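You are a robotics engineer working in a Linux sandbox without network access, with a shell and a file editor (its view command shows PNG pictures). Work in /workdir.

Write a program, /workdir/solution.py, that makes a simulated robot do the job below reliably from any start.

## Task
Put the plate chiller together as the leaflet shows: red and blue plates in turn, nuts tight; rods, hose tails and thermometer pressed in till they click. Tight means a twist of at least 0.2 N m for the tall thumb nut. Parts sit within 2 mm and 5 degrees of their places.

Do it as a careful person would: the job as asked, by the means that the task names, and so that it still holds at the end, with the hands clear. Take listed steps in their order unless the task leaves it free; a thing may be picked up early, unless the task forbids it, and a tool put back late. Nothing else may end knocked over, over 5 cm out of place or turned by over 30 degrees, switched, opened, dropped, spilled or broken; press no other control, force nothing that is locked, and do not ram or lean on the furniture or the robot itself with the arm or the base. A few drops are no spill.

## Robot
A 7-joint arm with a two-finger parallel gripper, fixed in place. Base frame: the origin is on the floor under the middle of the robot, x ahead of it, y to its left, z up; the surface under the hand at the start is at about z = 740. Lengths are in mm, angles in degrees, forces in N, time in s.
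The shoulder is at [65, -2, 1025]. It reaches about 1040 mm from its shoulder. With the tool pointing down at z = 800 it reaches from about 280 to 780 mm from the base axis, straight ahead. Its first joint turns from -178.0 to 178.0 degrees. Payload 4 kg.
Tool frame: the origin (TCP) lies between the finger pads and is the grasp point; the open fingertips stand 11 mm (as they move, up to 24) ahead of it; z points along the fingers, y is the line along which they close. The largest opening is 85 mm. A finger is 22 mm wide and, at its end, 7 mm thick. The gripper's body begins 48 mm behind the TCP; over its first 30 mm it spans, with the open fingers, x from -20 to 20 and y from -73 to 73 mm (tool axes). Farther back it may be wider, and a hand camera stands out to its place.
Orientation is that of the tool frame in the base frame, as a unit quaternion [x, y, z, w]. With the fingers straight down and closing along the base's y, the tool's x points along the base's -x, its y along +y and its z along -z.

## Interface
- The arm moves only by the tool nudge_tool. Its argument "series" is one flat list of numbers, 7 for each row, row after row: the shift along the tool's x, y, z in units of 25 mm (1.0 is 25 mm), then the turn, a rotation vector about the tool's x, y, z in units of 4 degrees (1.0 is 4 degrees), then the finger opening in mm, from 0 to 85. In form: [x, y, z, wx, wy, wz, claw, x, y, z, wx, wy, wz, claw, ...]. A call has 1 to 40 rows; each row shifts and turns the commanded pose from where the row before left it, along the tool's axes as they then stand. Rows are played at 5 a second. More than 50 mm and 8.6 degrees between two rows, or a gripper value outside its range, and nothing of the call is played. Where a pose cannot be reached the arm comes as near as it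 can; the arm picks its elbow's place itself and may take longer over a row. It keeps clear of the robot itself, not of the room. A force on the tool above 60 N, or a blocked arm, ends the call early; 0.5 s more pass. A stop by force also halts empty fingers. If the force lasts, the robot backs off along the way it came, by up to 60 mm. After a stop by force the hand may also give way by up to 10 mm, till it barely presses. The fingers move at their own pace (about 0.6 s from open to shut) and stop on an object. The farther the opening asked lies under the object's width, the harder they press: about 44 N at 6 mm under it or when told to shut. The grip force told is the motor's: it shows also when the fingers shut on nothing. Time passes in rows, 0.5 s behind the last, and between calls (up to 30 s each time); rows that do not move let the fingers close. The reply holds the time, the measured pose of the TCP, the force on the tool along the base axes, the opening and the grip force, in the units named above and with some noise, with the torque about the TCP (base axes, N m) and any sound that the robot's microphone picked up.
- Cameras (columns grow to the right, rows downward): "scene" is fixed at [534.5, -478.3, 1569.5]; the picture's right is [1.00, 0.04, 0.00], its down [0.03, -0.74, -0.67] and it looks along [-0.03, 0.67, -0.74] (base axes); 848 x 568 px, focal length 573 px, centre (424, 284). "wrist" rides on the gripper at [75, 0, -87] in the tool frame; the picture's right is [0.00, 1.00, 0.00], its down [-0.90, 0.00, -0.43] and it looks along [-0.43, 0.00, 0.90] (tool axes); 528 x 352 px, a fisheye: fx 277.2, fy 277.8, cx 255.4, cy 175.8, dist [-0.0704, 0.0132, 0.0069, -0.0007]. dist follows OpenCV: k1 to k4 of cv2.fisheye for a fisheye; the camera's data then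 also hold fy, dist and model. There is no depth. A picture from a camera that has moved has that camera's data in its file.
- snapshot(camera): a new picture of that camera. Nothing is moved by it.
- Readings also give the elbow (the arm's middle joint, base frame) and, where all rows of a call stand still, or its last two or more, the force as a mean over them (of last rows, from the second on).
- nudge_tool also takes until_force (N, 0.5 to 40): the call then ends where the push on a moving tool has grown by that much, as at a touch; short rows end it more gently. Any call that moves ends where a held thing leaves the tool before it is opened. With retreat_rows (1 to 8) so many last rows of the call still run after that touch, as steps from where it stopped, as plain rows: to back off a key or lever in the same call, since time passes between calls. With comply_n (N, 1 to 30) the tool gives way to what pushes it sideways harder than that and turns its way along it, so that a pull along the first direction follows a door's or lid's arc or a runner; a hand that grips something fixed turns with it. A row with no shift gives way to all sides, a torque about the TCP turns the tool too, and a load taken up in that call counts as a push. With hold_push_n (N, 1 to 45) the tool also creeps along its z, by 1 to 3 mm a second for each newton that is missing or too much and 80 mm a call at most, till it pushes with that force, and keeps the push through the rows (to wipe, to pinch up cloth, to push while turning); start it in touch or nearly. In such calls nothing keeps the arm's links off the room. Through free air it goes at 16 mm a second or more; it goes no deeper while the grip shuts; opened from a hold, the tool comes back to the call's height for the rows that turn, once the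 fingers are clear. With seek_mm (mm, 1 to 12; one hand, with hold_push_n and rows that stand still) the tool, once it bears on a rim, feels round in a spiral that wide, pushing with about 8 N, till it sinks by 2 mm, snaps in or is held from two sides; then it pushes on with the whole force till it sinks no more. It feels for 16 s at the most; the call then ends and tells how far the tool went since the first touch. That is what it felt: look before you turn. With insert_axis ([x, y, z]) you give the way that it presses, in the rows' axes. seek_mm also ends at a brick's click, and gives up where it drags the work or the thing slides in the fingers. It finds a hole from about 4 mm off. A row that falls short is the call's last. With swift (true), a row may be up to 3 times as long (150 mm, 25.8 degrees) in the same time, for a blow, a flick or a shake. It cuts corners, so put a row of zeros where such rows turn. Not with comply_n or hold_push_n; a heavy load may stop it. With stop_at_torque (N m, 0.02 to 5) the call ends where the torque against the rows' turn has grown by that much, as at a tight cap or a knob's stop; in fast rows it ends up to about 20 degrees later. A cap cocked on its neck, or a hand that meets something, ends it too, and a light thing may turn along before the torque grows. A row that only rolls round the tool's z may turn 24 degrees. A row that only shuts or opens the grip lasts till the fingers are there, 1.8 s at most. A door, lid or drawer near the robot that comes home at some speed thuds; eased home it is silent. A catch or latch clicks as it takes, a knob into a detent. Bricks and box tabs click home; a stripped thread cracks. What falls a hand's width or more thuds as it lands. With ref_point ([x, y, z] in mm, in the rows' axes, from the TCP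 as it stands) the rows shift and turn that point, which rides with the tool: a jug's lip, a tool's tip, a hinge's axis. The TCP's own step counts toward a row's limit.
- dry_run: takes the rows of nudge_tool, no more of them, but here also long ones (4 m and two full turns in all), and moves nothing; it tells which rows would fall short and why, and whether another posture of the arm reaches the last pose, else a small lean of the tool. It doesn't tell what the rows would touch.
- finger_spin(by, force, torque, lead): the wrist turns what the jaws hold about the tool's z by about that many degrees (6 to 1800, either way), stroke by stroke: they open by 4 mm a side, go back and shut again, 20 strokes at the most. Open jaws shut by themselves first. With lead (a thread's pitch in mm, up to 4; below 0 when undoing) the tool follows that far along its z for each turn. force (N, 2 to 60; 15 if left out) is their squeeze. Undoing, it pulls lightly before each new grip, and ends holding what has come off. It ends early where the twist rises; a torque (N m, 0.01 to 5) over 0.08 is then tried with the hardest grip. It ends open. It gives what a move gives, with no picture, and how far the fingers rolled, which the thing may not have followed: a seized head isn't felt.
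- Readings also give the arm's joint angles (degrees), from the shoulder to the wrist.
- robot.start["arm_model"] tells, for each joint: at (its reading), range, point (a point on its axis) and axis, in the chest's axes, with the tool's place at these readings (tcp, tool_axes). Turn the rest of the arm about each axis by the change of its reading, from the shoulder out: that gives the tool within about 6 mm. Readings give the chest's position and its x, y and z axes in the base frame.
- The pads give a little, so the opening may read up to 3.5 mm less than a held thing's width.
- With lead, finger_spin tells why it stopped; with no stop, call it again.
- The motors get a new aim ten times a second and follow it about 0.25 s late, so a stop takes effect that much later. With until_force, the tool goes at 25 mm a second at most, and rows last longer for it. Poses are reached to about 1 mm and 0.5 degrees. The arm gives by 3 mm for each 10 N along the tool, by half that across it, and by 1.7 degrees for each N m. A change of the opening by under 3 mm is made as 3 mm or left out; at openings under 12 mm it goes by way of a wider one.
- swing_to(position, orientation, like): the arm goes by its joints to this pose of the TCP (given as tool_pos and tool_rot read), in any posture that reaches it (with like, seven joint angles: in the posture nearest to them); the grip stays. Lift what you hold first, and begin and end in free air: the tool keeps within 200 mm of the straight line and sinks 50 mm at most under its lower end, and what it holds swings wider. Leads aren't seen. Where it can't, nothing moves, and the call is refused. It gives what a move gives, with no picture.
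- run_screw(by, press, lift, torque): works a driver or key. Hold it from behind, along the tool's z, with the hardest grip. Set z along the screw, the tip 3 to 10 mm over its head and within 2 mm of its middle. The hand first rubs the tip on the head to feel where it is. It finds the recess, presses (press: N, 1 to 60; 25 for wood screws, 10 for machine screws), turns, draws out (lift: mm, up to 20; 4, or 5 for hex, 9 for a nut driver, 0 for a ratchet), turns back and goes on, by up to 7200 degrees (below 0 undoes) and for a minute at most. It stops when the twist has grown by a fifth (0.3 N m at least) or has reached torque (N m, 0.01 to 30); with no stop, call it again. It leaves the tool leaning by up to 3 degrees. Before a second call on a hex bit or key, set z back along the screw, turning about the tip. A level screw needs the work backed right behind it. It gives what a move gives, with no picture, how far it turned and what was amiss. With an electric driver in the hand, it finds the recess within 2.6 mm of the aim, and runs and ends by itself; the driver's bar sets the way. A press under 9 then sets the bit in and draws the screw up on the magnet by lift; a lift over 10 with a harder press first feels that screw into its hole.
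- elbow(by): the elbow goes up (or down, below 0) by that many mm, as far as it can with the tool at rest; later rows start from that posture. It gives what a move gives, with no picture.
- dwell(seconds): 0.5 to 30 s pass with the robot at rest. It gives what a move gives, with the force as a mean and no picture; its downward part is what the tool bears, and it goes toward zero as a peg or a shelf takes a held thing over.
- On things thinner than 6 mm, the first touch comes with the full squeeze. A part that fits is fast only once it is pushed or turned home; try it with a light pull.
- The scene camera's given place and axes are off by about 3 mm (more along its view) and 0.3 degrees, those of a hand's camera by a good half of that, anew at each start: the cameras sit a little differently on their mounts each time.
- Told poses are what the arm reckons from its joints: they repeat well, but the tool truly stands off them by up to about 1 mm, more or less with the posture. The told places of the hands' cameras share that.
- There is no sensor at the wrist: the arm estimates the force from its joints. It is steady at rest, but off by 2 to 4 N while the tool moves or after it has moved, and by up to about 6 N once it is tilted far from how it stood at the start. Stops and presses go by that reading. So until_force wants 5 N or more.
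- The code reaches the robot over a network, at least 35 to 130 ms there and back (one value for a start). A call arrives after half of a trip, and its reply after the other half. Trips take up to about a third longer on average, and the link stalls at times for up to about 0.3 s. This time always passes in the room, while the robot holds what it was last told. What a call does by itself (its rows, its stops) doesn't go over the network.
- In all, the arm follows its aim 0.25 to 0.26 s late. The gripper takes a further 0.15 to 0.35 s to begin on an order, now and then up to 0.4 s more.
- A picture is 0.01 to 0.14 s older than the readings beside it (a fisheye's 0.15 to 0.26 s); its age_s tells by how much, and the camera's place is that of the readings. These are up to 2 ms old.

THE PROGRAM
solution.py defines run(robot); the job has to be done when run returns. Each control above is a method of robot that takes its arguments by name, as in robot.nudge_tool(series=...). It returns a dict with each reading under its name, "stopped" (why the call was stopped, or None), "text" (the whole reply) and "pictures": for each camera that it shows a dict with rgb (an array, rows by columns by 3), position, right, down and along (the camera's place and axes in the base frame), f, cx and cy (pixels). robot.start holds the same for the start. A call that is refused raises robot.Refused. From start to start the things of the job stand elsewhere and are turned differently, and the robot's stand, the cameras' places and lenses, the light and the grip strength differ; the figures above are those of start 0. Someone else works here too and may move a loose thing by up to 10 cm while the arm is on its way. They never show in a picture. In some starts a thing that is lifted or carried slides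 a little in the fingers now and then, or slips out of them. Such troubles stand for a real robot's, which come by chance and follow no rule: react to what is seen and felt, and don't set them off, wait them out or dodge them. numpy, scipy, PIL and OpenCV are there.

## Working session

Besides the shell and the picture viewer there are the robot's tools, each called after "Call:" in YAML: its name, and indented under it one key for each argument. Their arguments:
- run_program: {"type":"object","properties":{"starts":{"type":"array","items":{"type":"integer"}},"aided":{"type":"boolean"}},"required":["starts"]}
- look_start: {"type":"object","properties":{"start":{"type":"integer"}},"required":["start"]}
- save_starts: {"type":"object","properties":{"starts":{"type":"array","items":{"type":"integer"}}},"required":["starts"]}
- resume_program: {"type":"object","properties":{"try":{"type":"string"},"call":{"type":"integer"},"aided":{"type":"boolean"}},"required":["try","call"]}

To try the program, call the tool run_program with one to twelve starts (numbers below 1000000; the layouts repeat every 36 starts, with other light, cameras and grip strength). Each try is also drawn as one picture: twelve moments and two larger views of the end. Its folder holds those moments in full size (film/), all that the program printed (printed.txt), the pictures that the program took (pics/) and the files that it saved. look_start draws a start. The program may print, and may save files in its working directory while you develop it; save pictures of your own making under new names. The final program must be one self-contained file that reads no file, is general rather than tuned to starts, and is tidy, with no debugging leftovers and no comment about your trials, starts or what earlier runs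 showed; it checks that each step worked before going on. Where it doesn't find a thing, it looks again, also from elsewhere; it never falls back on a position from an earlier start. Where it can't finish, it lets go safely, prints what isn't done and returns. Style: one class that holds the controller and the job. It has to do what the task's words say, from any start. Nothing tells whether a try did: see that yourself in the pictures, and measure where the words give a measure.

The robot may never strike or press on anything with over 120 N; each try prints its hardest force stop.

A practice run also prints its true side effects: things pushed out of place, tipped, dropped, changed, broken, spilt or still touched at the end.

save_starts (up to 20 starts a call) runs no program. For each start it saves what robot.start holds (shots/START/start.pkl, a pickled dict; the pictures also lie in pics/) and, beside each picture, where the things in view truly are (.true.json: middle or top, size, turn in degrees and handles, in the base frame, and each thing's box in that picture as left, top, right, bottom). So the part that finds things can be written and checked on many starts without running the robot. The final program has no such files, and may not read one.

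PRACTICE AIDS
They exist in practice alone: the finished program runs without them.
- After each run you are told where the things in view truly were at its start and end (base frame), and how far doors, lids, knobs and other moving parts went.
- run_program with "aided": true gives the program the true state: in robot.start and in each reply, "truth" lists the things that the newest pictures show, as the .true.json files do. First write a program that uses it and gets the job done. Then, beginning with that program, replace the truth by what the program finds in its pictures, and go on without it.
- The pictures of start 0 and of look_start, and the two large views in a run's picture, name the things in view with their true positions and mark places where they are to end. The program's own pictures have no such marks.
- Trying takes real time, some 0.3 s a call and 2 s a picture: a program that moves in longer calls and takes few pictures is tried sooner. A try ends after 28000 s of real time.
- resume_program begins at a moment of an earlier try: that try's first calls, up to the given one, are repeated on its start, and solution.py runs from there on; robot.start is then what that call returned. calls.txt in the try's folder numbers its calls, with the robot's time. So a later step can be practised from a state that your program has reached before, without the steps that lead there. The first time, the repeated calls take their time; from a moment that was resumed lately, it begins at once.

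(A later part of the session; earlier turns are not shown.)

```bash
cd /workdir; cat dev/src/50_grip.py
```

```text
    # ---- Gripping

    def rated(self, part, pos, axes, width, cost, give=4.0, racked=False, bite=0.0):
        """The grip at that pose with the opening to come with, or None where there is no room or reach for it."""
        joints = self.workable(pos, axes) if axes[2, 2] < -0.49 else None
        if (joints is None or self.posture(self.within_reach(pos - 55 * axes[:, 2], axes), axes) is None
                or gap(hand_points(pos, axes, width + 1), part).min() < -1.5):
            return None
        ignore = [part] + [other for other in self.parts if other.kind == 'rack' and racked]
        need, ways = 1.5 + part.misses, []
        for spare in (3.5,) if racked else (16, 10, 7):
            room = self.room(pos, axes, width + spare, ignore=ignore)
            if room > need:
                room = min([room, self.room(pos, axes, width, ignore=ignore)]
                           + [self.room(pos - back * axes[:, 2], axes, width + spare, ignore=ignore) for back in (20, 45, 70)])
            if room > need:
                ways.append((min(room, spare / 2) + spare / 10, room, spare))
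            if room > 5:
                break
        if not ways:
            return None
        _, room, spare = max(ways)
        cost += 0.6 * max(0, 10 - room) + 0.5 * (16 - spare)
        cost += abs(joints[6]) / 50 + abs(joints[4]) / 40 + max(0, 30 - joints[5]) / 8
        cost += sum(8 for failed in self.failed_grips
                    if np.linalg.norm(failed.pos - pos) < 10 and np.linalg.norm(turn_vector(failed.axes.T @ axes)) < 13)
        return SimpleNamespace(pos=pos, axes=axes, width=width, opening=width + spare, cost=cost, give=give, racked=racked,
                               bite=bite)

    def end_grips(self, part):
        """Grips from the part's upper end, with which it can be put in its place; the best first."""
        width, deepest, shallowest, most = END_GRIPS[part.kind]
        slanted = [(slant, 0) for slant in (-8, 8, -16, 16) if abs(slant) <= most]
        shifted = [(0, shift) for shift in (-8, 8, -16, 16) if part.kind == 'plate']
        grips, racked = [], part.kind == 'plate' and abs(part.pos[2] - RACK_TOP) < 2.5 and part.axes[2, 2] > 0.997
        for ways in ([(0, 0)], slanted + shifted) if part.axes[2, 2] > 0.3 else ():
            for turned, (slant, shift) in product(range(0, 360, 180 if part.kind == 'plate' else 15), ways):
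                axes = part.axes @ facing(turned, slant)
                for tips in np.arange(deepest, shallowest + 0.1, 2):
                    pos = point_of(part, shift, 0, tips + 8) - axes[:, 2] * (fingertip(width) - 8)
                    cost = tips - deepest + abs(slant + shift) / 4 + (part.kind == 'cover') * abs(wrap(turned, 180)) / 5
                    grip = self.rated(part, pos, axes, width, cost, racked=racked, bite=-tips)
                    if grip is not None:
                        grips.append(grip)
                        break
            if any(part.kind != 'plate' or grip.bite > 2 for grip in grips):
                break
        return sorted(grips, key=lambda grip: grip.cost)

    def side_grips(self, part, least_slant=0):
        """Grips across a round part that close level, with the fingers upright or leaning; the best first."""
        level = abs(part.axes[2, 2]) > 0.98
        yaws = range(0, 360, 30) if level else heading(part.axes[:, 2]) + np.array([0, 180])
        leans = (-50, -45, -30, 0, 30, 45, 55, 60) if level else range(-50, 61, 5)
        grips, lowest = [], surface(part)[:, 2].min()
        for (rank, (width, along)), yaw, lean in product(enumerate(SIDE_GRIPS[part.kind][:2]), yaws, leans):
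            place, axes = point_of(part, 0, 0, along), facing(yaw, lean)
            if abs(slant_in(axes, part)) < least_slant:
                continue
            sin, cos = np.sin(np.radians(abs(lean))), np.cos(np.radians(lean))
            deepest = min(place[2] - lowest - 1.8, width / 2 + 3, 17)
            for depth in np.geomspace(deepest, min(0.7 * deepest, 2.5), 3):
                across = max(0, 11 - depth / (sin + cos)) * min(1, abs(lean) / 30)
                pos = place - axes @ [-np.sign(lean) * across, 0, fingertip(width) - (depth - (11 - across) * sin) / cos]
                grip = self.rated(part, pos, axes, width, abs(lean) / 10 + 2 * (deepest - depth) + 5 * rank)
                if grip is not None:
                    grips.append(grip)
                    break
        return sorted(grips, key=lambda grip: grip.cost)

    def cramped_grips(self, part):
        """Steep grips on a part that lies close to other things, the best first; also along a tail, by its collar's crown."""
        grips, lowest = [], surface(part)[:, 2].min()
        for flip, lean, x in product((0, 180), (0, -12, 12), (0, -4, 4, -8, 8)):
            for (width, along), y in product(SIDE_GRIPS[part.kind], (0, -2, 2)):
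                place, axes = point_of(part, 0, 0, along), facing(heading(part.axes[:, 2]) + flip, lean)
                depth = min(place[2] - lowest - 1.8, width / 2 + 3, 17) - (11 + x * np.sign(lean)) * abs(lean) / 57
                cost = abs(x) / 3 + abs(y) + abs(lean) / 5 + abs(along - 21) / 10
                pos = place - axes @ [x, y, fingertip(width) - depth]
                grips.append(self.rated(part, pos, axes, width, cost))
            if part.kind == 'tail':
                axes = part.axes @ turn([90, 0, 0])
                axes = turn(axes[:, 1] * (lean + np.degrees(np.arctan2(-axes[2, 0], -axes[2, 2])))) @ axes @ yawed(flip)
                pos = point_of(part, 0, 0, 20) - axes @ [0.75 * x, 0, fingertip(16) + 5.5]
                grips.append(self.rated(part, pos, axes, 16, 3 + abs(x) / 4 + abs(lean) / 5))
        return sorted(filter(None, grips), key=lambda grip: grip.cost)

    def rough_grips(self, part):
        """Steep grips that close on a small part from any side, and may turn it; the best first."""
        grips, points = [], surface(part)
        for yaw, lean, shift, depth in product(range(0, 360, 15), (0, -15, 15), (0, -8, 8), (4, -8)):
            axes = facing(yaw, lean)
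            tips = centre(part) + axes @ [shift, 0, depth]
            x, y, z = ((points - tips) @ axes).T
            between = y[(abs(x) < 11) & (z < -2)]
            if len(between) > 6 and np.ptp(between) < 55:
                width, pos = np.ptp(between), tips + axes[:, 1] * (between.min() + between.max()) / 2
                cost = abs(lean) / 5 + abs(shift) / 3 + width / 5 - depth
                grips.append(self.rated(part, pos - fingertip(width) * axes[:, 2], axes, width, cost, width - 1))
        return sorted(filter(None, grips), key=lambda grip: grip.cost)

    def face_grips(self, plate):
        """Grips on the faces of a plate that stands on edge or leans steeply, which set it upright; the best first."""
        up, across = plate.axes[:, 1] * np.sign(plate.axes[2, 1]), unit(np.cross(UP, plate.axes[:, 0]))
        down, grips = np.cross(across, plate.axes[:, 0]), []
        for side, shift, depth in product((1, -1), (0, -12, 12, -24, 24), (18, 13, 8)) if up @ down < -0.35 else ():
            axes = np.stack([side * np.cross(across, down), side * across, down], 1)
            slope = min(depth / -(up @ down), 40)
            width = 4 + slope * abs(up @ across)
            pos = point_of(plate, shift, 0, 2) + (28 - slope / 2) * up - down * (slope / 2 * (up @ down) + fingertip(width))
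            grips.append(self.rated(plate, pos, axes, width, abs(shift) / 4 + 18 - depth, width - 1))
        return sorted(filter(None, grips), key=lambda grip: grip.cost)

    def edge_grips(self, plate, leans=range(-45, 46, 15), shifts=(0, -25, 25, -50, 50, -70, 70)):
        """Grips on the long edges of a plate that lies anyhow, also aslant and off its middle; the best first."""
        grips, (length, width, _) = [], plate.axes.T
        closings = [width, unit(np.cross(UP, length))] if abs(width[2]) > 0.05 else [width]
        for across, side, lean, shift in product(closings, (1, -1), leans, shifts):
            way = turn(lean * across) @ unit(across * across[2] - UP)
            axes = np.stack([side * np.cross(across, way), side * across, way], 1)
            under = np.cross(length, across) * np.sign(np.cross(length, across) @ way)
            corner = [11 * np.sign(np.round(under @ axes[:, 0], 2)), 0, fingertip(PLATE_WIDTH)]
            rolled = 28 * abs(width @ under)
            for depth in (12, 8, 4, 0.6):
                pos = point_of(plate, shift, 0, 2.1) + (depth + rolled) * under - axes @ corner
                cost = 12 - depth + (abs(lean) + abs(shift) + 2 * rolled) / 6
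                grip = self.rated(plate, pos, axes, PLATE_WIDTH, cost, 55 if rolled > 1 else 4, bite=depth - 2.1)
                if grip is not None and ((surface(plate) - pos) @ way).min() > -46:
                    grips.append(grip)
                    break
        return sorted(grips, key=lambda grip: grip.cost)

    def flipping_grips(self, plate):
        """Grips at one end of an upside-down plate with the fingers leaning towards the other; the best first."""
        if plate.axes[2, 2] < 0.97:
            return []
        grips = self.edge_grips(plate, (-45,), (-65,)) + self.edge_grips(plate, (45,), (65,))
        return sorted(grips, key=lambda grip: grip.cost)

    def working_grips(self, part):
        """Grips with which the part can be put in its place, the best first; a lying rod is taken aslant."""
        grips = [] if part.kind == 'back' else self.end_grips(part)
        if part.kind == 'rod' and not grips:
            return self.side_grips(part, 128)
        return grips

    def take(self, part, grip):
        """Comes up to the part, looks once more from close by, grips it and lifts it."""
        way = grip.axes[:, 2]
        local = (surface(part) - grip.pos) @ grip.axes
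        back = fingertip(grip.width) - local[abs(local[:, 0]) < 25, 2].min() + 12
        on_part = (grip.pos - part.pos) @ part.axes, part.axes.T @ grip.axes
        by_edges = grip.width == PLATE_WIDTH
        self.failed_grips.append(grip)
        self.travel(*self.eased(grip.pos - way * (back + 22), grip.axes), 66 if grip.racked else grip.opening)
        short = self.feel(self.within_reach(grip.pos - way * back, grip.axes), axes=grip.axes)
        edge_on = part.kind in PLATES and not by_edges
        if short > 3 or not (self.confirm(part, self.look()) or edge_on or part.stays):
            part.seen = False
            raise RuntimeError(f'the {name_of(part.kind, part.colour)} is not where it was')
        pos, axes = point_of(part, *on_part[0]), part.axes @ on_part[1]
        self.move(pos - way * (back - 4), axes)
        if grip.racked:
            self.feel(pos + max(0, RACK_TOP - 2.5 - pos[2] + fingertip(grip.width)) * UP)
            self.jaws(grip.opening)
        under = hand_points(pos, axes, grip.width)[:, 2].min() - surface(part)[:, 2].min()
        flat = grip.bite < 2 if by_edges else part.kind == 'rod' and 0 < under < 3
        short = self.feel(pos - 5 * UP, 5.0, 3.0) - 5 if flat else self.feel(pos)
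        past_middle = fingertip(grip.width) - (centre(part) - pos) @ way
        if short > (3 if flat else grip.bite + 1 if by_edges else np.clip(past_middle - 3, 3, 6)):
            part.seen, part.misses = False, part.misses + 1
            raise RuntimeError(f'the fingers met something beside the {name_of(part.kind, part.colour)}')
        self.jaws(0)
        if not -grip.give < self.opening - grip.width < 2.5:
            part.seen, part.misses = False, part.misses + 1
            self.jaws(grip.opening)
            raise RuntimeError(f'the fingers missed the {name_of(part.kind, part.colour)}')
        self.centre_in_jaws(part, pos + (fingertip(grip.width) - 8) * axes[:, 2])
        part.misses, part.searches, part.stays = 0, 0, False
        self.failed_grips.clear()
        self.move(*self.eased(self.aim + 20 * UP, self.aim_axes), step=10)

    def centre_in_jaws(self, part, hub):
        """The closing jaws bring that point of the part to their middle, and the part square to their pads."""
        across = self.axes[:, 1]
        axis = part.axes[:, 2 if part.kind not in PLATES or self.opening < 20 else 1]
        if abs(axis @ across) > 0.7 or part.kind in PLATES:
            goal = across * np.sign(axis @ across)
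        else:
            goal, hub = axis - across * (axis @ across), part.pos + axis * ((hub - part.pos) @ axis)
        rotation = turn(turn_between(axis, goal))
        part.pos = hub + rotation @ (part.pos - hub) - across * ((hub - self.pos) @ across)
        part.axes = rotation @ part.axes
        self.hold(part)
        self.first_hold = self.held_at, self.held_axes

    def free_spots(self, part):
        """Bare places on the table where the arm works well and the part has not been set down yet; the nearest first."""
        spots = self.shoulder * [1, 1, 0] + np.array(list(product(range(-700, 701, 25), range(-700, 701, 25), [TABLE + 6])))
        out = np.hypot(*(spots - self.shoulder)[:, :2].T)
        spots = spots[(out > 300) & (out < 700)]
        border = np.float32(self.table_outline)
        spots = spots[[cv2.pointPolygonTest(border, (float(x), float(y)), True) > 65 for x, y, _ in spots]]
        for other in self.parts:
            if other is not part:
                spots = spots[gap(spots, other) > (70 if other.kind == 'leaflet' else 38)]
            if other.kind == 'leaflet':
                spots = spots[(spots - other.pos) @ other.axes[:, 1] < 0]
        spots = [spot for spot in spots if all(level_distance(spot, place) > 40 for place in part.set_downs)]
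        return sorted(spots, key=lambda spot: level_distance(spot, part.pos))[:120]

    def turning_ways(self, part):
        """Grips, each with a tilt of the tool at which to set the part down again; the best first."""
        def kept(grips):
            return [(grip.cost + 20, grip, np.degrees(np.arcsin(grip.axes[2, 0]))) for grip in grips[:3]]

        grips, ways = self.side_grips(part), kept(self.cramped_grips(part)) if part.axes[2, 2] > -0.98 else []
        for rank, tilt in enumerate(SET_DOWN_TILTS[part.kind]):
            tilting = [(grip.cost + abs(lean) / 10 + 18 * rank, grip, lean)
                       for grip, side in product(grips, (1, -1) if tilt else (1,))
                       for lean in [wrap(side * (180 - tilt) - slant_in(grip.axes, part))] if -50.5 < lean < 60.5]
            for width in {grip.width for grip in grips}:
                ways += sorted((way for way in tilting if way[1].width == width), key=lambda way: way[0])[:5]
        ways = sorted(ways or kept(self.rough_grips(part)), key=lambda way: way[0])
        return [(grip, [0, lean, 0]) for _, grip, lean in ways]

    def set_down_poses(self, part, grip, tilt, spots):
        """The tool's poses, with room and reach, from which the part is let go on the table; each with the part's pose."""
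        at, held_axes = (part.pos - grip.pos) @ grip.axes, grip.axes.T @ part.axes
        load, large = (surface(part) - grip.pos) @ grip.axes, part.kind in BOXES
        for spot, turned in product(spots, (0, 30, -30, 60, -60, 90, -90, 135, -135, 180)):
            axes = facing(heading(grip.axes[:, 0]) + turned) @ turn(tilt)
            trial = resting(part.kind, spot, axes @ held_axes, TABLE, part.colour)
            pos = trial.pos - axes @ at
            fall = max(0, TABLE + 1.3 - hand_points(pos, axes, grip.width)[:, 2].min())
            if fall > (22 if large else 0.5 if trial.axes[2, 2] > 0.9 else 7):
                return
            pos = pos + fall * UP
            joints = self.workable(pos, axes)
            if joints is not None and joints[3] < 128 and all(
                    self.room(pos + shift, axes, grip.width + 16, load) > 10
                    for shift in (0, 25 * UP, -40 * axes[:, 2])):
                yield pos, axes, at_rest(trial)

    def is_handy(self, part):
        """Whether a part that lies so, or a little nearer or farther, can be taken to be fitted, stood up or turned over."""
        def has_grips(trial):
            if part.kind == 'back':
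                return self.flipping_grips(trial)
            return self.end_grips(trial) or (part.kind in ('rod', 'nut', 'tail') and part.axes[2, 2] > -0.5
                                             and self.side_grips(trial, 128))

        outwards = unit((part.pos - self.shoulder) * [1, 1, 0])
        return all(has_grips(thing(part.kind, part.pos + shift * outwards, part.axes)) for shift in (10, -10))

    def plan_turn(self, part, ways, patience=30):
        """Of so many usable ways, a grip and a pose to set the part down from, after which it is handy; or None."""
        spots, plans = self.free_spots(part), []
        others, self.parts = self.parts, [other for other in self.parts if other is not part]
        try:
            for grip, tilt in ways:
                poses = list(islice(self.set_down_poses(part, grip, tilt, spots), 20)) if len(plans) < patience else []
                for pos, axes, trial in poses:
                    if self.is_handy(trial):
                        return grip, pos, axes
                plans += [(grip, pos, axes) for pos, axes, _ in poses[:1]]
        finally:
            self.parts = others
        return plans[0] if plans else None

    def turn_round(self, part):
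        """Sets a part down elsewhere, stands it up or turns it over, to grip it anew; tells whether there was a way to."""
        if part.kind in PLATES:
            flips = self.flipping_grips(part) if part.kind == 'back' else []
            for grip in flips or sorted(self.edge_grips(part) + self.face_grips(part), key=lambda grip: grip.cost):
                self.take(part, grip)
                (self.turn_over if flips else self.put_aside)()
                return True
        elif part.kind != 'cover':
            plan = self.plan_turn(part, self.turning_ways(part))
            if plan:
                self.take(part, plan[0])
                self.set_down(*plan[1:])
                return True
        return False

    def grip(self):
        return SimpleNamespace(pos=self.pos, axes=self.axes, width=self.opening)

    def put_aside(self):
        """Sets the held part down on a bare place: a plate that is held by its faces so that it tips over gasket up."""
        part = self.held
        tilts = [[0, lean, 0] for lean in (np.clip(wrap(180 - slant_in(self.axes, part)), -45, 55), 0, 30, -30)]
        if part.kind in PLATES and self.opening < 20:
            tilts.insert(0, [np.sign(self.held_axes[1, 2]) * (-42 if part.kind == 'plate' else 42), 0, 0])
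        plan = self.plan_turn(part, [(self.grip(), tilt) for tilt in tilts], patience=1)
        self.set_down(*plan[1:] if plan else (np.r_[self.aim[:2], TABLE + 30], self.aim_axes))

    def turn_over(self):
        """Stands the held upside-down plate on its far end and lays it down the other way; it swivels between the pads."""
        def arc(length):
            """The tool's places as the hinge comes down round the plate's lower end."""
            return [end - axes @ hinge + length * (np.cos(angle) * UP - np.sin(angle) * ahead)
                    for angle in np.radians(np.linspace(5, 82, 12))]

        back, side = self.held, np.sign(self.axes[2, 0])
        hinge = np.array([-9 * side, 0, fingertip(PLATE_WIDTH) - 2])
        hub, swivel = self.pos + self.axes @ hinge, turn(-85 * side * self.axes[:, 1])
        plate = thing('plate', hub + swivel @ (point_of(back, 0, 0, 4.2) - hub), swivel @ back.axes @ turn([180, 0, 0]))
        reach, back.set_downs = level_distance(back.pos, hub) + 91, []
        for pos, axes, lies in self.set_down_poses(plate, self.grip(), [0, -50 * side, 0], self.free_spots(back)):
            ahead = unit(axes[:, 2] * [1, 1, 0])
            end = np.r_[(pos + axes @ hinge + reach * ahead)[:2], TABLE]
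            if all(self.workable(stop, axes) is not None and self.room(stop, axes, 72) > 10 for stop in arc(reach)):
                self.travel(self.within_reach(arc(reach)[0] + 25 * UP, axes), axes)
                reach += self.feel(arc(reach)[0] - 15 * UP, 6.0, 3.0) - 15
                self.glide([(stop, axes) for stop in arc(reach - 2)], 8, until_force=25)
                back.kind, back.pos, back.axes = lies.kind, lies.pos, lies.axes
                self.release(back)
                back.seen = False
                return
        self.put_aside()

    def set_down(self, pos, axes):
        self.travel(self.within_reach(pos + 24 * UP, axes), axes, floor=TABLE + 20)
        self.feel(pos - 3 * UP, 5.0, 3.0)
        self.move(self.pos + 0.3 * UP)
        self.release(self.held)

    def release(self, part):
        self.jaws(self.opening + 16)
        self.move(self.within_reach(self.aim - 40 * self.aim_axes[:, 2], self.aim_axes), step=15)
        lies = at_rest(part)
        part.seen = angle_between(lies.axes[:, 2], part.axes[:, 2]) < 4
        part.pos, part.axes = lies.pos, lies.axes
        part.set_downs.append(centre(part))

    def draw_in(self, plates):
        """Slides plates that are out of reach along their rack, while the other plates still weigh the rack down."""
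        def lacking(plate):
            return next((length for length in range(0, 300, 6)
                         if level_distance(plate.pos + length * inwards(plate), self.shoulder) < 718), 0)

        def inwards(plate):
            return plate.axes[:, 1] * np.sign(plate.axes[:, 1] @ (self.shoulder - plate.pos))

        far = [plate for plate in plates if level_distance(plate.pos, self.shoulder) > 722]
        for plate in sorted(far, key=lacking):
            way = inwards(plate)
            ahead = [(other.pos - plate.pos) @ way - RACK_PITCH for other in plates
                     if (other.pos - plate.pos) @ way > 20 and abs((other.pos - plate.pos) @ plate.axes[:, 0]) < 170]
            length = min([max(map(lacking, far))] + ahead)
            if length > min(lacking(plate), 30) - 1:
                self.slide(plate, way, length)

    def slide(self, plate, way, length):
        """Pulls a plate along by its far edge, with fingers that lean outwards and rise a little."""
        if not self.confirm(plate, self.look_at(plate.pos)):
            plate.seen = False
            raise RuntimeError('the gasket plate is not where it was')
        ignore = [plate] + [part for part in self.parts if part.kind == 'rack' or part.kind == 'plate']
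        for lean, side in product((15, 22, 29, 36, 42), (1, -1)):
            axes = facing(heading(-side * way), side * lean)
            touch = plate.pos - way * (28 + 5 * np.tan(np.radians(lean))) - 2.5 * UP - axes @ [-11 * side, 0, fingertip(60)]
            stops = [touch - 6 * way + 30 * UP, touch - 6 * way, touch + length * way + 2 * UP]
            if all(self.workable(pos, axes) is not None and self.room(pos, axes, 60, ignore=ignore) > 5 for pos in stops):
                self.travel(stops[0], axes, 60)
                if self.feel(stops[1]) < 3:
                    plate.pos = plate.pos + way * max(0, length - self.feel(stops[2], 10.0, 5.0))
                self.move(self.aim - 4 * way + 8 * UP)
                self.move(self.aim + 30 * UP)
                return

    def loose(self, kind, colour):
        """The parts of that kind that are still to be fitted, looked for again where their place is in doubt."""
        parts = [part for part in self.parts
                 if name_of(part.kind) == name_of(kind) and colour in (None, part.colour) and not part.fixed]
        for part in parts:
            if not part.seen:
                self.search(part)
        return parts

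    def fetch(self, kind, colour):
        """Ends with such a part in the hand, held so that it can be put in its place; what lies on the chiller first."""
        def on_chiller(part):
            return gap(surface(part) * [1, 1, 0] + (TABLE + 5) * UP, self.base).min() < 0

        def order(part):
            out = level_distance(part.pos, self.shoulder)
            return not on_chiller(part), part is not turned, -out if kind == 'plate' else out

        turned = None
        for _ in range(6):
            loose = sorted(self.loose(kind, colour), key=order)
            if not loose:
                self.find_missing(kind, colour)
                continue
            if kind == 'plate':
                self.draw_in(loose)
            for group in [loose] if not on_chiller(loose[0]) else [loose[:1]] + [loose] * (kind != 'plate'):
                for part in group:
                    for grip in self.working_grips(part):
                        return self.take(part, grip)
                turned = next(filter(self.turn_round, group), None)
                if turned is not None:
                    break
            else:
                loose[0].seen, loose[0].misses = False, 0
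                raise RuntimeError(f'there is no way to grip the {name_of(kind, loose[0].colour)}')
        raise RuntimeError(f'no {name_of(kind, colour)} could be taken')

    def find_missing(self, kind, colour):
        """Looks over the whole table, and on top of things, for a part that has not been seen yet."""
        for _, tint, count in (entry for entry in KIT if entry[0] == kind and colour in (None, entry[1])):
            if sum(part.kind == kind and part.colour == tint for part in self.parts) < count:
                part = resting(kind, (self.block or self.base).pos, np.eye(3), TABLE - 60, tint)
                part.seen = False
                return self.search(part)
```

```bash
cd /workdir; for s in 124 125 126 127 128 129 130 131 132 133 134 135; do echo "== $s"; ls runs/022_start$s | tr '\n' ' '; echo; done | head -8; grep -n "twist\|tighten" runs/022_start124/log.txt | tail -70 | cut -c1-150; cat dev/devwrap.py
```

```text
== 124
calls.txt film film.png log.txt pics printed.txt shots.pk solution.py 
== 125
calls.txt film film.png log.txt pics printed.txt shots.pk solution.py 
== 126
calls.txt film film.png log.txt pics printed.txt shots.pk solution.py 
== 127
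calls.txt film film.png log.txt pics printed.txt shots.pk solution.py 
259: 526.9    twist  (-94)-0.09 (216)-0.02 | -0.03 [618.4 352.1 840.6] j [ 52. -78.]
260: 538.3    twist  (-186)-0.06 (216)0.07 | -0.04 [618.9 352.3 840.8] j [  54. -108.]
261: 550.2    twist  (-216)-0.07 (216)0.02 | -0.08 [619.2 352.4 840.3] j [  54. -108.]
262: 562.5    twist  (-216)-0.11 (216)-0.16 | -0.07 [619.  352.2 840.8] j [  54. -108.]
263: 574.4    twist  (-216)-0.08 (216)-0.14 | -0.07 [619.6 352.1 840. ] j [  53. -108.]
264: 586.2    twist  (-216)-0.05 (216)-0.01 | -0.05 [618.6 352.1 840.4] j [  53. -108.]
265: 598.3    twist  (-216)-0.10 (216)-0.08 | -0.12 [618.9 352.1 840.1] j [  52. -108.]
285: 646.5    twist  (-129)-0.05 (-98)0.05 (216)-0.09 | -0.11 [497.1 356.5 840.5] j [ 72. -64.]
286: 657.0    twist  (-172)-0.05 (216)-0.09 | -0.13 [498.2 355.3 840.9] j [  57. -114.]
287: 668.4    twist  (-222)-0.04 (216)-0.14 | 0.02 [498.1 355.  840.8] j [  55. -109.]
288: 680.1    twist  (-217)-0.05 (216)-0.09 | -0.14 [497.5 356.8 841. ] j [  74. -100.]
289: 691.0    twist  (-208)-0.01 (216)-0.04 | -0.12 [498.3 355.3 840.7] j [  76. -107.]
290: 702.1    twist  (-215)-0.13 (216)-0.16 | -0.06 [498.4 355.  840.9] j [  76. -108.]
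291: 713.3    twist  (-216)-0.09 (216)-0.04 | -0.14 [497.1 355.4 840.8] j [  76. -108.]
311: 759.5    twist  (-130)-0.08 (-135)-0.18 (216)0.01 | -0.03 [559.2 293.7 841.2] j [ 73. -60.]
312: 770.9    twist  (-168)-0.01 (216)-0.05 | -0.03 [559.6 293.3 839.5] j [  55. -115.]
313: 782.3    twist  (-223)-0.05 (216)-0.08 | -0.03 [559.4 292.8 839.7] j [  68. -102.]
314: 795.4    twist  (-210)-0.09 (216)-0.06 | -0.03 [559.8 294.9 840.5] j [  71. -108.]
315: 806.3    twist  (-216)-0.07 (216)-0.10 | -0.08 [559.6 292.5 840.1] j [  70. -107.]
316: 817.6    twist  (-215)0.02 (216)-0.08 | -0.07 [559.8 292.  840. ] j [  71. -108.]
317: 828.8    twist  (-216)-0.09 (216)-0.10 | -0.08 [559.3 291.9 840.3] j [  71. -108.]
337: 876.2    twist  (-129)-0.09 (-126)-0.02 (216)0.02 | -0.09 [557.3 414.  840.1] j [ 56. -84.]
338: 887.6    twist  (-192)-0.07 (216)0.06 | -0.04 [558.  414.  839.8] j [  58. -107.]
339: 899.5    twist  (-215)-0.02 (216)-0.12 | -0.10 [557.5 414.3 839.8] j [  58. -108.]
340: 911.3    twist  (-216)-0.09 (216)0.07 | -0.08 [557.5 413.8 839.7] j [  58. -108.]
341: 923.1    twist  (-216)-0.07 (216)0.08 | -0.09 [557.4 414.  840.2] j [  54. -109.]
342: 935.2    twist  (-217)-0.04 (216)-0.05 | -0.04 [557.4 414.3 839.7] j [  57. -108.]
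343: 947.1    twist  (-216)0.09 (216)-0.09 | 0.00 [557.4 414.5 840. ] j [  54. -109.]
348: 975.8    twist  (-130)-0.04 (-125)0.06 -0.04/26.0 0.00/26.0 -0.05/26.0 0.09/26.0 0.17/26.0 -0.06/26.0 0.03/26.0 -0.02/26.0 0.02/26.0 | 0.03 [618.
349: 978.9   tighten: False 1728 [619.4 351.8 799.3] j[-5. -7.]
353:1000.1    twist  (-105)-0.12 (-119)-0.17 0.01/25.5 0.03/25.5 -0.23/25.5 -0.05/25.5 0.06/24.9 -0.04/24.9 -0.04/24.9 -0.03/24.9 -0.03/24.9 | -0.05 [
354:1002.8   tighten: False 1728 [497.9 355.1 799.3] j[22. -9.]
358:1024.1    twist  (-82)-0.12 (-105)-0.08 -0.02/25.5 -0.06/25.5 -0.01/25.5 -0.14/25.5 0.01/25.5 0.01/25.5 0.01/25.3 -0.05/24.9 0.05/24.9 | -0.07 [55
359:1027.0   tighten: False 1728 [560.3 292.7 799.3] j[ -1. -19.]
363:1047.9    twist  (-102)-0.10 (-128)0.06 0.08/25.5 -0.07/25.5 0.01/25.5 -0.04/25.5 0.14/25.5 0.00/25.5 0.04/25.5 0.08/25.5 -0.06/25.5 | -0.04 [557.
364:1050.9   tighten: False 1728 [557.6 414.  799.3] j[ 5. -4.]
368:1072.0    twist  (-100)0.01 (-110)-0.06 -0.10/26.0 -0.05/26.0 -0.06/26.0 -0.07/26.0 0.00/26.0 -0.01/26.0 -0.11/25.5 0.16/24.9 0.25/25.3 | -0.01 [6
369:1075.8   tighten: False 1944 [619.4 352.  798.5] j[-9. -7.]
373:1096.5    twist  (-107)-0.02 (-121)-0.05 -0.04/24.9 0.00/24.9 0.07/24.9 0.00/24.9 0.03/24.9 0.19/24.9 0.33/24.9 0.28/25.5 | 0.03 [498.2 355.2 839.
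374:1098.8   tighten: True 1944 [497.7 355.3 798.5] j[37.  2.]
379:1122.9    twist  (-58)-0.09 (-108)0.09 0.07/25.5 -0.09/25.5 0.02/25.5 0.01/25.5 -0.18/25.5 -0.07/25.5 0.16/24.9 0.33/25.5 -0.01/24.9 | -0.07 [560.
380:1125.7   tighten: False 1944 [559.9 293.3 798.5] j[ 14. -10.]
384:1147.4    twist  (-88)-0.04 (-114)0.07 0.04/26.0 0.09/26.0 0.05/26.0 -0.02/26.0 -0.01/26.0 -0.05/26.0 0.07/26.0 0.33/24.9 0.20/26.0 | 0.06 [557.2 
385:1150.4   tighten: True 1944 [557.6 414.2 798.5] j[ -8. -10.]
389:1166.0    twist  (-106)0.03 (-120)0.01 0.02/25.5 0.18/26.0 0.28/24.9 | -0.11 [620.  352.1 839.9] j [-6. 36.]
390:1167.8   tighten: True 2160 [619.7 352.  797.8] j[ 5. 24.]
394:1182.1    twist  (16)-0.10 (-81)-0.13 0.05/25.5 0.23/26.0 0.32/24.9 | -0.03 [559.6 293.  839.9] j [-9. 28.]
395:1183.9   tighten: True 2160 [559.7 293.2 797.8] j[-7. 21.]
399:1199.9    twist  (8)-0.09 (-89)0.02 -0.05/25.5 0.13/26.0 0.12/24.9 -0.14/25.5 | -0.03 [619.  352.8 839.7] j [ 6. 17.]
400:1201.7   tighten: True 2376 [619.2 352.3 797.6] j[ 6. 20.]
404:1216.9    twist  (-3)-0.02 (-87)-0.02 0.16/26.0 0.38/25.3 0.00/25.5 0.09/26.0 | -0.03 [497.8 355.3 840.1] j [ 6. 14.]
405:1218.6   tighten: True 2160 [497.7 355.3 797.8] j[ 4. 19.]
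409:1234.3    twist  (-6)0.01 (-86)-0.07 0.16/25.5 0.27/25.5 0.11/24.9 0.03/25.5 | 0.00 [558.8 293.1 839.6] j [ 8. 14.]
410:1237.6   tighten: True 2376 [559.3 292.7 797.6] j[ 6. 19.]
414:1252.4    twist  (-7)-0.06 (-88)-0.08 0.41/25.3 -0.05/25.3 0.13/26.0 | -0.04 [556.7 414.9 839.8] j [-11.  30.]
415:1254.9   tighten: True 2160 [557.2 414.5 797.8] j[-9. 21.]
419:1271.9    twist  (10)0.02 (-90)-0.11 -0.03/25.5 0.15/25.5 0.15/24.9 0.04/25.5 0.31/25.5 | 0.00 [619.2 352.2 839.2] j [22.  0.]
420:1273.7   tighten: True 2592 [619.1 352.2 797.6] j[ 7. 14.]
424:1287.2    twist  (-20)-0.04 (-92)-0.03 0.33/26.0 0.29/25.3 | -0.05 [497.6 354.9 839. ] j [-30.  40.]
425:1289.3   tighten: True 2376 [497.7 355.4 797.6] j[-13.  30.]
429:1306.7    twist  (20)-0.05 (-84)-0.12 0.13/26.0 0.42/25.3 -0.14/25.5 0.19/26.0 | -0.14 [559.9 293.3 839.3] j [-6. 14.]
430:1308.5   tighten: True 2592 [559.8 293.2 797.6] j[-8. 19.]
434:1323.4    twist  (-6)-0.11 (-92)0.08 0.11/24.9 0.04/25.5 0.08/26.0 | -0.13 [557.  414.1 838.7] j [-13.  34.]
435:1325.2   tighten: True 2376 [556.8 414.4 797.6] j[-3. 24.]
451:1364.3      twist  (14)-0.05 | -0.05 [308.7 282.1 765.4] j [-12.  34.]
"""development wrapper: logs calls and keeps pictures"""
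import sys,pickle,time,traceback
from copy import deepcopy
from chiller import *
np.set_printoptions(precision=1,suppress=True,linewidth=250)
def pose(p): return '%s %s y%.1f t%.1f m%.2f'%(name_of(p.kind,p.colour),p.pos,heading(p.axes[:,0]),angle_between(p.axes[:,2],UP),p.match)
class Dev(ChillerAssembly):
    def __init__(s,robot):
        s.L=open('log.txt','w',buffering=1);s.S=open('shots.pk','wb');s.n=0;s.depth=0;s.t0=time.process_time();s.w0=time.time();s.pending=None
        pickle.dump({k:v for k,v in robot.start.items()},s.S)
        super().__init__(robot)
    def log(s,*a): print('%6.1f'%s.reply['clock'],' '*s.depth,*a,file=s.L)
    def state(s): return deepcopy({k:v for k,v in s.__dict__.items() if k in('parts','base','block','cover','held','held_at','held_axes','first_hold','seat','mount','table_outline','table_axis','table_colour','table_sector','aim','aim_axes','claw','pos','axes','opening','joints')})
    def read(s,r):
        super().read(r)
        x=[l[:110] for l in r.get('text','').split('\n') if l.startswith(('heard','stopped','the tool went')) or 'short' in l]
        x=[l.split(';')[0].replace('the force on the tool changed by as much as was asked','touch') for l in x]
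        if x: s.log('   >',s.pos,'F',r['ft_force'],'g',s.opening,x)
    tw=''
    def fit(s,part,*a,**k):
        s.lastfit=part;return super().fit(part,*a,**k)
    def roll(s,a,**k):
        r=super().roll(a,**k);s.tw+=' %s%.2f'%('' if a==24 else '(%.0f)'%a,s.reply['moment'][2])+('/%.1f'%s.opening if a==24 else '');return r
    def jaws(s,o):
        super().jaws(o)
        if o==34 and s.tw: s.log('twist',s.tw,'| %.2f'%s.reply['moment'][2],s.pos,'j',np.round(s.joints[[2,6]]));s.tw=''
    def develop(s,pic,pos,axes,opening):
        v=super().develop(pic,pos,axes,opening);v.n=s.n
        ok,buf=cv2.imencode('.png',pic['rgb'])
        pickle.dump(dict(pic,rgb=buf,n=s.n,state=s.state(),clock=s.reply['clock']),s.S);s.S.flush();s.n+=1
        return v
def wrapm(name,after=None,before=None):
    f=getattr(ChillerAssembly,name,None)
    if f is None: return
    def g(s,*a,**k):
        if before: s.log(name,before(s,*a,**k))
        s.depth+=1
        try: r=f(s,*a,**k)
        except RuntimeError as e:
            if not getattr(e,'logged',0): s.log('!!',name,e,s.pos,s.joints);e.logged=1
            raise
        except Exception as e:
            if not getattr(e,'logged',0): s.log('!! BUG',traceback.format_exc());print('BUG',name,repr(e));e.logged=1
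            raise
        finally: s.depth-=1
        if after: s.log(name+':',after(s,r,*a,**k))
        return r
    setattr(Dev,name,g)
wrapm('survey',lambda s,r:'mount %s cpu %.0f\n'%(s.mount.round(2).tolist(),time.process_time()-s.t0)+'\n'.join('      '+pose(p) for p in s.parts))
wrapm('install',lambda s,r,*a:'done cpu %.0f wall %.0f'%(time.process_time()-s.t0,time.time()-s.w0),lambda s,k,c,*a:(k,c))
wrapm('travel',lambda s,r,p,*a,**k:'%s e%s j%s'%(s.pos,s.pos-p,np.round(s.joints[[2,4,6]])))
wrapm('swing',lambda s,r,*a,**k:'%s'%s.joints)
wrapm('feel',lambda s,r,p,*a,**k:'short %.1f at %s e%s %s'%(r,s.pos,s.pos-p,a))
wrapm('press',lambda s,r,f,*a,**k:'%s %s F%s clicked %s'%(f,s.pos,s.reply['ft_force'],s.clicked))
wrapm('confirm',lambda s,r,p,v,*a:'#%d %s %s'%(v.n,r,pose(p)))
wrapm('search',lambda s,r,p:'#%d %s'%(s.n-1,pose(p)),lambda s,p:pose(p))
wrapm('take',lambda s,r,p,g:'open %.1f F%.0f at %s'%(s.opening,s.reply['gripper_force'],s.held_at),lambda s,p,g:'%s lean %.0f open %.0f cost %.1f'%(pose(p),angle_between(g.axes[:,2],-UP),g.opening,g.cost))
wrapm('sight_hold',lambda s,r,v:'#%d at %s m%.2f tilt %.1f'%(v.n,s.held_at,s.held.match,angle_between(s.held_axes[:,2],-UP)))
wrapm('check_seat',lambda s,r,p:'%s d%s %s'%(r,s.lastfit.pos-p.pos,pose(s.lastfit)))
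wrapm('sight_cover',lambda s,r:'%s | %s'%(pose(s.base),pose(s.cover)))
wrapm('feel_hold',lambda s,r,p:'at %s'%s.held_at)
wrapm('press_home',lambda s,r,p:'clicked %s'%s.clicked)
wrapm('plan_turn',lambda s,r,p,*a,**k:'None '+pose(p) if r is None else 'to %s lean %.0f width %.0f cpu %.0f'%(r[1],angle_between(r[2][:,2],-UP),r[0].width,time.process_time()-s.t0))
wrapm('slide',lambda s,r,p,*a:pose(p),lambda s,p,w,l:'%s by %.0f'%(pose(p),l))
wrapm('tighten',lambda s,r,n,*a:'%s %.0f %s j%s'%(r,n.screwed,n.pos,np.round(s.joints[[2,6]])))
wrapm('find_chiller',lambda s,r,*a:pose(r))
wrapm('line_up',lambda s,r,h,p,e:'miss %s'%(point_of(h,*p)-s.held.pos))
wrapm('turn_over',lambda s,r:'%s'%s.pos);wrapm('put_aside',lambda s,r:'%s'%s.pos)
for n in ('set_down','move','fetch','push_in','stack_plate','lay_cover','set_nut','sight_chiller','look_at','send','run_down','let_go','fit_nuts','fit_tails'): wrapm(n)
def guard(j,f):
    try: f()
    except Exception: traceback.print_exc(file=j.L);traceback.print_exc(limit=-2,file=sys.stdout)
    j.log('END cpu %.0f'%(time.process_time()-j.t0));pickle.dump(dict(n=-1,state=j.state()),j.S);j.S.close();j.L.close()
wrapm('find_anywhere',lambda s,r,p,v,*w:'%s views %s cpu %.0f'%(' | '.join(pose(x)+' s%.2f'%x.score for x in r[:2]),[x.n for x in v],time.process_time()-s.t0))
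class Drop(Dev):
    """lets parts fall on purpose, to practise finding them again"""
    P={'rod':.2,'plate':.04,'cover':.2,'nut':.35,'tail':.12,'thermometer':.35}
    armed=False;rng=None;dropped=()
    def travel(s,*a,**k):
        if s.rng is None: s.rng=np.random.default_rng(int(s.robot.start['pictures']['scene']['rgb'].sum())+s.SEED)
        s.armed=s.held is not None and not any(s.held is p for p in s.dropped) and s.rng.random()<s.P.get(s.held.kind,0)
        try: return super().travel(*a,**k)
        finally: s.armed=False
    SEED=0
    def send(s,rows,**o):
        if s.armed and len(rows)>5:
            s.armed=False;s.dropped+=(s.held,)
            n=min(len(rows),36);k=int(n*s.rng.uniform(.7 if s.rng.random()<.5 else .1,1))
            s.log('DROP',pose(s.held),'row',k,'of',len(rows))
            rows=[list(r) for r in rows[:k+4]]+[[0]*7]*2
            for r in rows[max(k-2,0):]: r[6]=min(85,s.opening+16)
            s.read(s.robot.nudge_tool(series=[float(v) for r in rows for v in r]))
            lost,s.held=s.held,None;lost.seen=False
            s.jaws(0);s.aim,s.aim_axes=s.pos,s.axes
            raise RuntimeError(f'the {name_of(lost.kind, lost.colour)} was let fall')
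        return super().send(rows,**o)
    def attempt(s,step,tries=3): return super().attempt(step,min(tries,7))
    def tighten(s,nut): return True
    def run_down(s,nut): pass
    def install(s,kind,colour,put):
        try: return super().install(kind,colour,put)
        except RuntimeError as e:
            s.log('!! GIVEN UP',kind,e);print('GIVEN UP',kind,e)
            s.let_go()
            bad=[p for p in s.parts if p.kind==kind and not p.fixed and colour in (None,p.colour)]
            bad.sort(key=lambda p:not any(p is q for q in s.dropped))
            s.parts=[p for p in s.parts if p is not bad[0]]
            if kind in('tail','cover','plate'): raise
class Plates(Drop):
    """practises plates that lie on the table, upside down or fallen"""
    P={'rod':0,'plate':0,'cover':0}
    prefer=None
    def loose(s,kind,colour):
        parts=super().loose(kind,colour)
        first=[p for p in parts if p is s.prefer or any(p is q for q in s.dropped)]
        return first or parts
    def fit_plates(s):
        try:
            s.attempt(lambda:s.fetch('plate','red'));p=s.prefer=s.held
            s.put_aside();s.confirm(p,s.look_at(p.pos))
            if int(s.robot.start['pictures']['scene']['rgb'].sum())%3:
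                s.log('FLIP');p.kind='back';p.stays=True
                s.turn_round(p)
        except RuntimeError as e:
            s.log('!! PREP',e);s.back_off()
        for level in range(5):
            s.P=dict(s.P,plate=.7 if level else 0)
            s.install('plate',('red','blue')[level%2],lambda:s.stack_plate(level))
        raise RuntimeError('enough')
```

View /workdir/runs/022_start124/film.png

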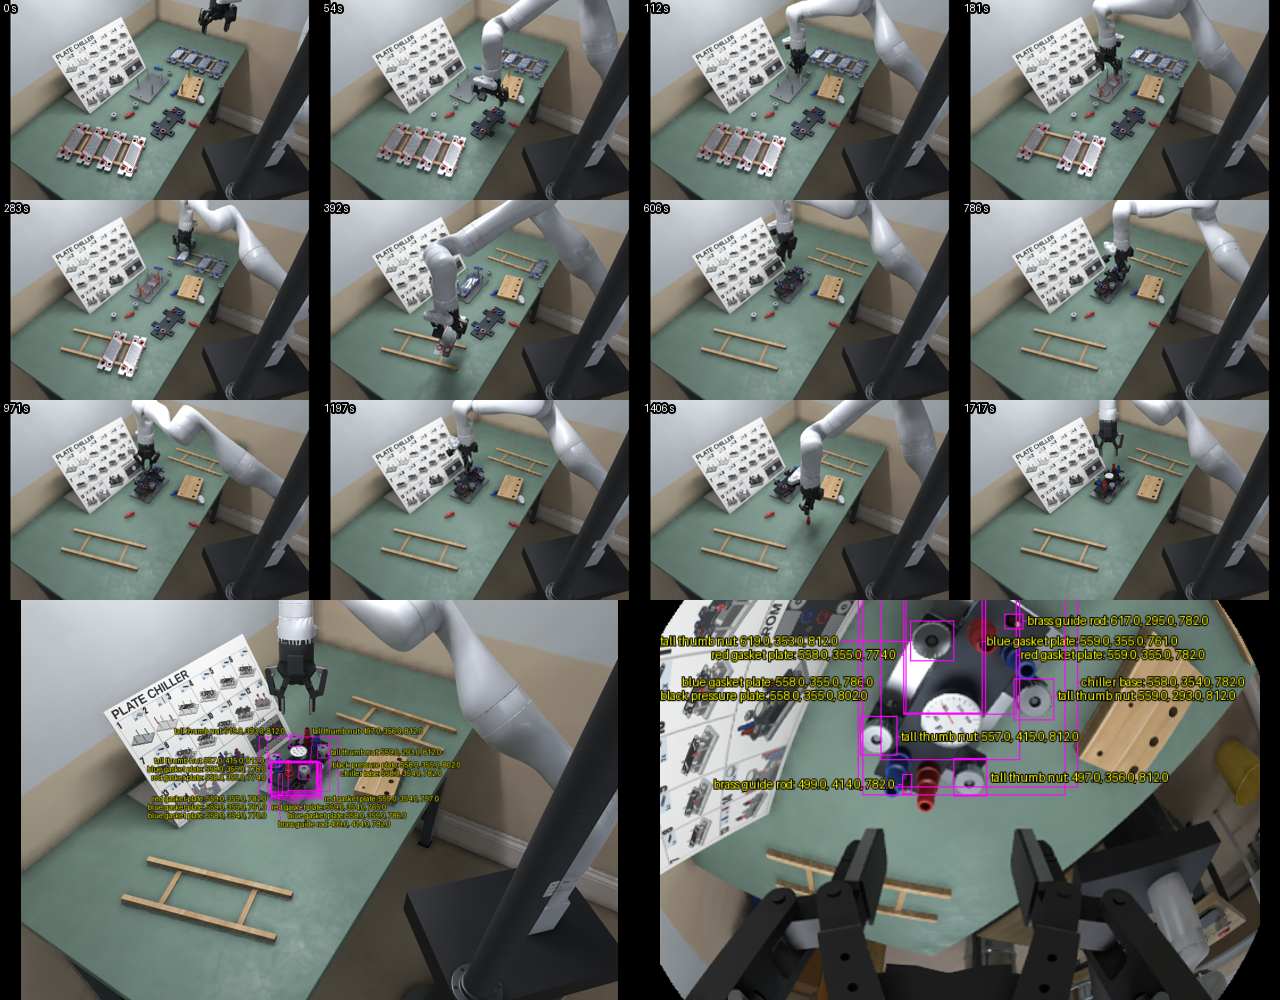

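```bash
cd /workdir; for s in 124 125 126 127 128 129 130 131 132 133 135; do echo "== $s: $(grep 'tighten:' runs/022_start$s/log.txt | awk '{printf "%s%s ", substr($3,1,1), $4}')"; done; grep -n "thermometer" runs/022_start128/log.txt | head -5;  grep -v "travel:\|swing:\|twist" runs/022_start128/log.txt | sed -n '/install (.thermometer/,$p' | grep -v "look_at\|move:" | cut -c1-190 | head -120
```

```text
== 124: F1728 F1728 F1728 F1728 F1944 T1944 F1944 T1944 T2160 T2160 T2376 T2160 T2376 T2160 T2592 T2376 T2592 T2376 
== 125: F1728 F1728 F1728 F1728 F1944 T1944 F1944 T1944 T2160 T2160 T2376 T2160 T2376 T2160 T2592 T2376 T2592 T2376 
== 126: F1728 F1728 F1728 F1728 F1944 T1944 T1944 F1944 T2160 T2160 T2376 T2160 T2160 T2376 T2592 T2376 T2376 T2592 
== 127: F1728 F1728 F1728 F1728 F1944 T1944 F1944 F1944 T2160 T2160 T2160 T2376 T2160 T2376 T2376 T2592 T2376 T2592 T2592 
== 128: F1728 F1728 F1728 F1728 F1944 T1944 T1944 F1944 T2160 T2160 T2376 T2160 T2160 T2376 T2592 T2376 T2376 T2592 
== 129: F1728 F1728 F1728 F1728 T1944 T1944 T1944 T1944 T2160 T2160 T2160 T2160 T2376 T2376 T2376 T2376 
== 130: F1728 F1728 F1728 F1728 F1944 T1944 T1944 T1944 T2160 T2376 T2160 T2160 T2160 T2592 T2376 T2376 T2376 
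== 131: F1728 F1728 F1728 F1728 T1944 T1944 F1944 F1944 T2160 T2160 T2160 T2160 T2376 T2376 T2376 T2376 T2592 T2592 
== 132: F1728 F1728 F1728 F1728 T1944 T1944 F1944 T1944 T2160 T2160 T2160 T2376 T2160 T2376 T2376 T2592 T2376 
== 133: F1728 F1728 F1728 F1728 F1944 T1944 T1944 T1944 T2160 T2376 T2160 T2160 T2160 T2592 T2376 T2376 T2376 
== 135: F1728 F1728 F1728 F1728 F1944 T1944 T1944 T1944 T2160 T2376 T2160 T2160 T2160 T2592 T2376 T2376 T2376 
34:      thermometer [ 367.1 -278.1  747.7] y-90.0 t0.2 m0.42
632:1856.5  install ('thermometer', None)
633:1856.5    take thermometer [ 369.9 -278.   747.7] y-89.7 t0.2 m0.42 lean 0 open 60 cost 16.0
636:1866.3     confirm: #105 True thermometer [ 369.  -277.7  747.7] y-89.7 t0.2 m0.78
647:1896.9    !! push_in the thermometer does not find its hole [ 508.7 -160.1  854.1] [-15.5  33.9   6.6  98.3  -5.2  46.6   7.8]
1856.5  install ('thermometer', None)
1856.5    take thermometer [ 369.9 -278.   747.7] y-89.7 t0.2 m0.42 lean 0 open 60 cost 16.0
1865.2     feel: short -0.5 at [ 370.1 -277.8  810.9] e[ 0.   0.3 -0.5] ()
1866.3     confirm: #105 True thermometer [ 369.  -277.7  747.7] y-89.7 t0.2 m0.78
1868.7     feel: short -0.8 at [ 369.5 -278.3  790.8] e[ 0.3 -0.5 -0.8] ()
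1871.6    take: open 44.1 F45 at [-0.4 -0.  43.2]
1875.6     sight_hold: #106 at [-0.1  0.9 42.8] m0.71 tilt 0.2
1875.6      confirm: #106 True base [ 508.8 -160.8  740. ] y90.1 t0.0 m0.55
1878.1    line_up: miss [ -0.4   0.  -21.2]
1879.9         > [ 509.3 -160.1  854.6] F [-0.5, 1.8, 3.6] g 44.1 ['stopped in row 6: touch']
1879.9    feel: short 15.1 at [ 509.3 -160.1  854.6] e[-0.3  0.2 15.1] (7.0, 3.0)
1896.9         > [ 508.7 -160.1  854.1] F [7.0, -3.2, 10.5] g 44.1 ['the tool went since the first touch: [-0.5, 0.0, -0.3]']
1896.9    press: 10 [ 508.7 -160.1  854.1] F[7.0, -3.2, 10.5] clicked False
1896.9    !! push_in the thermometer does not find its hole [ 508.7 -160.1  854.1] [-15.5  33.9   6.6  98.3  -5.2  46.6   7.8]
1900.5     sight_hold: #107 at [-0.4  0.8 42.8] m0.67 tilt 0.2
1900.5      confirm: #107 True base [ 508.9 -160.9  740. ] y90.1 t0.0 m0.54
1903.0    line_up: miss [ -0.3   0.6 -21.3]
1904.9         > [ 508.7 -159.8  854.1] F [-0.4, -0.3, 3.7] g 44.1 ['stopped in row 6: touch']
1904.9    feel: short 14.5 at [ 508.7 -159.8  854.1] e[-0.1  0.7 14.5] (7.0, 3.0)
1921.9         > [ 514.3 -161.9  852.5] F [8.4, -0.7, 7.5] g 44.1 ['the tool went since the first touch: [5.5, -1.8, -1.1]']
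1921.9    press: 10 [ 514.3 -161.9  852.5] F[8.4, -0.7, 7.5] clicked False
1924.1         > [ 514.5 -161.8  853. ] F [-2.3, 0.4, 5.3] g 44.1 ['stopped in row 8: touch']
1924.1    feel: short 20.4 at [ 514.5 -161.8  853. ] e[ 0.2  0.1 20.4] (22.0, 2.0)
1932.3    feel: short -1.8 at [ 509.4 -161.2  853.8] e[ 0.4 -0.3 -1.8] (7.0, 3.0)
1937.5    feel: short 6.8 at [ 509.4 -161.3  839.4] e[ 0.4 -0.4  6.8] (40.0, 1.0)
1939.3    !! press_home the thermometer did not click [ 508.2 -161.1  880.3] [-15.6  32.5   6.6  94.7  -4.6  53.2   7.4]
1941.7   search thermometer [ 509.  -160.9  798.8] y-90.3 t0.0 m0.67
1960.5    find_anywhere:  views [108, 109] cpu 109
1999.0    find_anywhere: thermometer [522.8 136.8 741.5] y-1.2 t42.6 m0.69 s0.43 | thermometer [565.1 136.2 775.6] y91.3 t120.0 m0.34 s0.24 views [108, 109, 110, 111, 112, 113, 114, 115, 116
2041.1    find_anywhere: thermometer [523.6 136.9 740.6] y-1.4 t42.7 m0.44 s0.28 views [117, 118, 119] cpu 146
2084.3    find_anywhere: thermometer [523.7 136.9 741.5] y-4.3 t42.6 m0.56 s0.36 | thermometer [565.7 136.3 770.5] y89.4 t117.1 m0.29 s0.21 views [120, 121, 122] cpu 153
2084.3   search: #122 thermometer [523.7 136.9 741.5] y-4.3 t42.6 m0.56
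2084.3    take thermometer [523.7 136.9 741.5] y-4.3 t42.6 m0.56 lean 36 open 60 cost 17.5
2101.5     feel: short -0.0 at [565.2 131.  793.2] e[ 0.1 -0.2 -0.2] ()
2102.6     confirm: #123 True thermometer [525.  136.1 741.5] y-2.8 t42.6 m0.62
2104.9     feel: short 0.1 at [552.7 134.3 775.4] e[-0.6  0.6  0.6] ()
2107.8    take: open 44.1 F45 at [-3.5  0.  43.9]
2112.8     sight_hold: #124 at [-3.2  1.  45. ] m0.70 tilt 7.8
2112.8      confirm: #124 True base [ 508.7 -161.   740. ] y90.1 t0.0 m0.57
2115.4    line_up: miss [ -0.1  -0.4 -21.9]
2117.1         > [ 506.3 -159.3  856.7] F [-0.1, 0.8, 3.7] g 44.1 ['stopped in row 6: touch']
2117.1    feel: short 14.9 at [ 506.3 -159.3  856.7] e[-0.6 -0.5 14.9] (7.0, 3.0)
2134.3         > [ 504.3 -157.2  854.6] F [-2.0, -5.7, 5.7] g 43.7 ['the tool went since the first touch: [-2.3, 2.0, -1.4]']
2134.3    press: 10 [ 504.3 -157.2  854.6] F[-2.0, -5.7, 5.7] clicked False
2136.9         > [ 505.4 -158.   848.8] F [-1.3, 0.4, 1.9] g 43.7 ['stopped in row 10: touch']
2136.9    feel: short 14.0 at [ 505.4 -158.   848.8] e[ 1.1 -0.8 14. ] (22.0, 2.0)
2144.4    feel: short 1.4 at [ 509.5 -161.7  857. ] e[ 0.7 -0.8  1.4] (7.0, 3.0)
2149.6         > [ 509.7 -161.8  851.5] F [-9.6, 4.0, 40.3] g 0.0 ['heard: snap']
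2149.6    feel: short 18.9 at [ 509.7 -161.8  851.5] e[ 0.9 -0.9 18.9] (40.0, 1.0)
2151.2   press_home: clicked True
2151.2  install: done cpu 154 wall 6487
2154.8  END cpu 154
```

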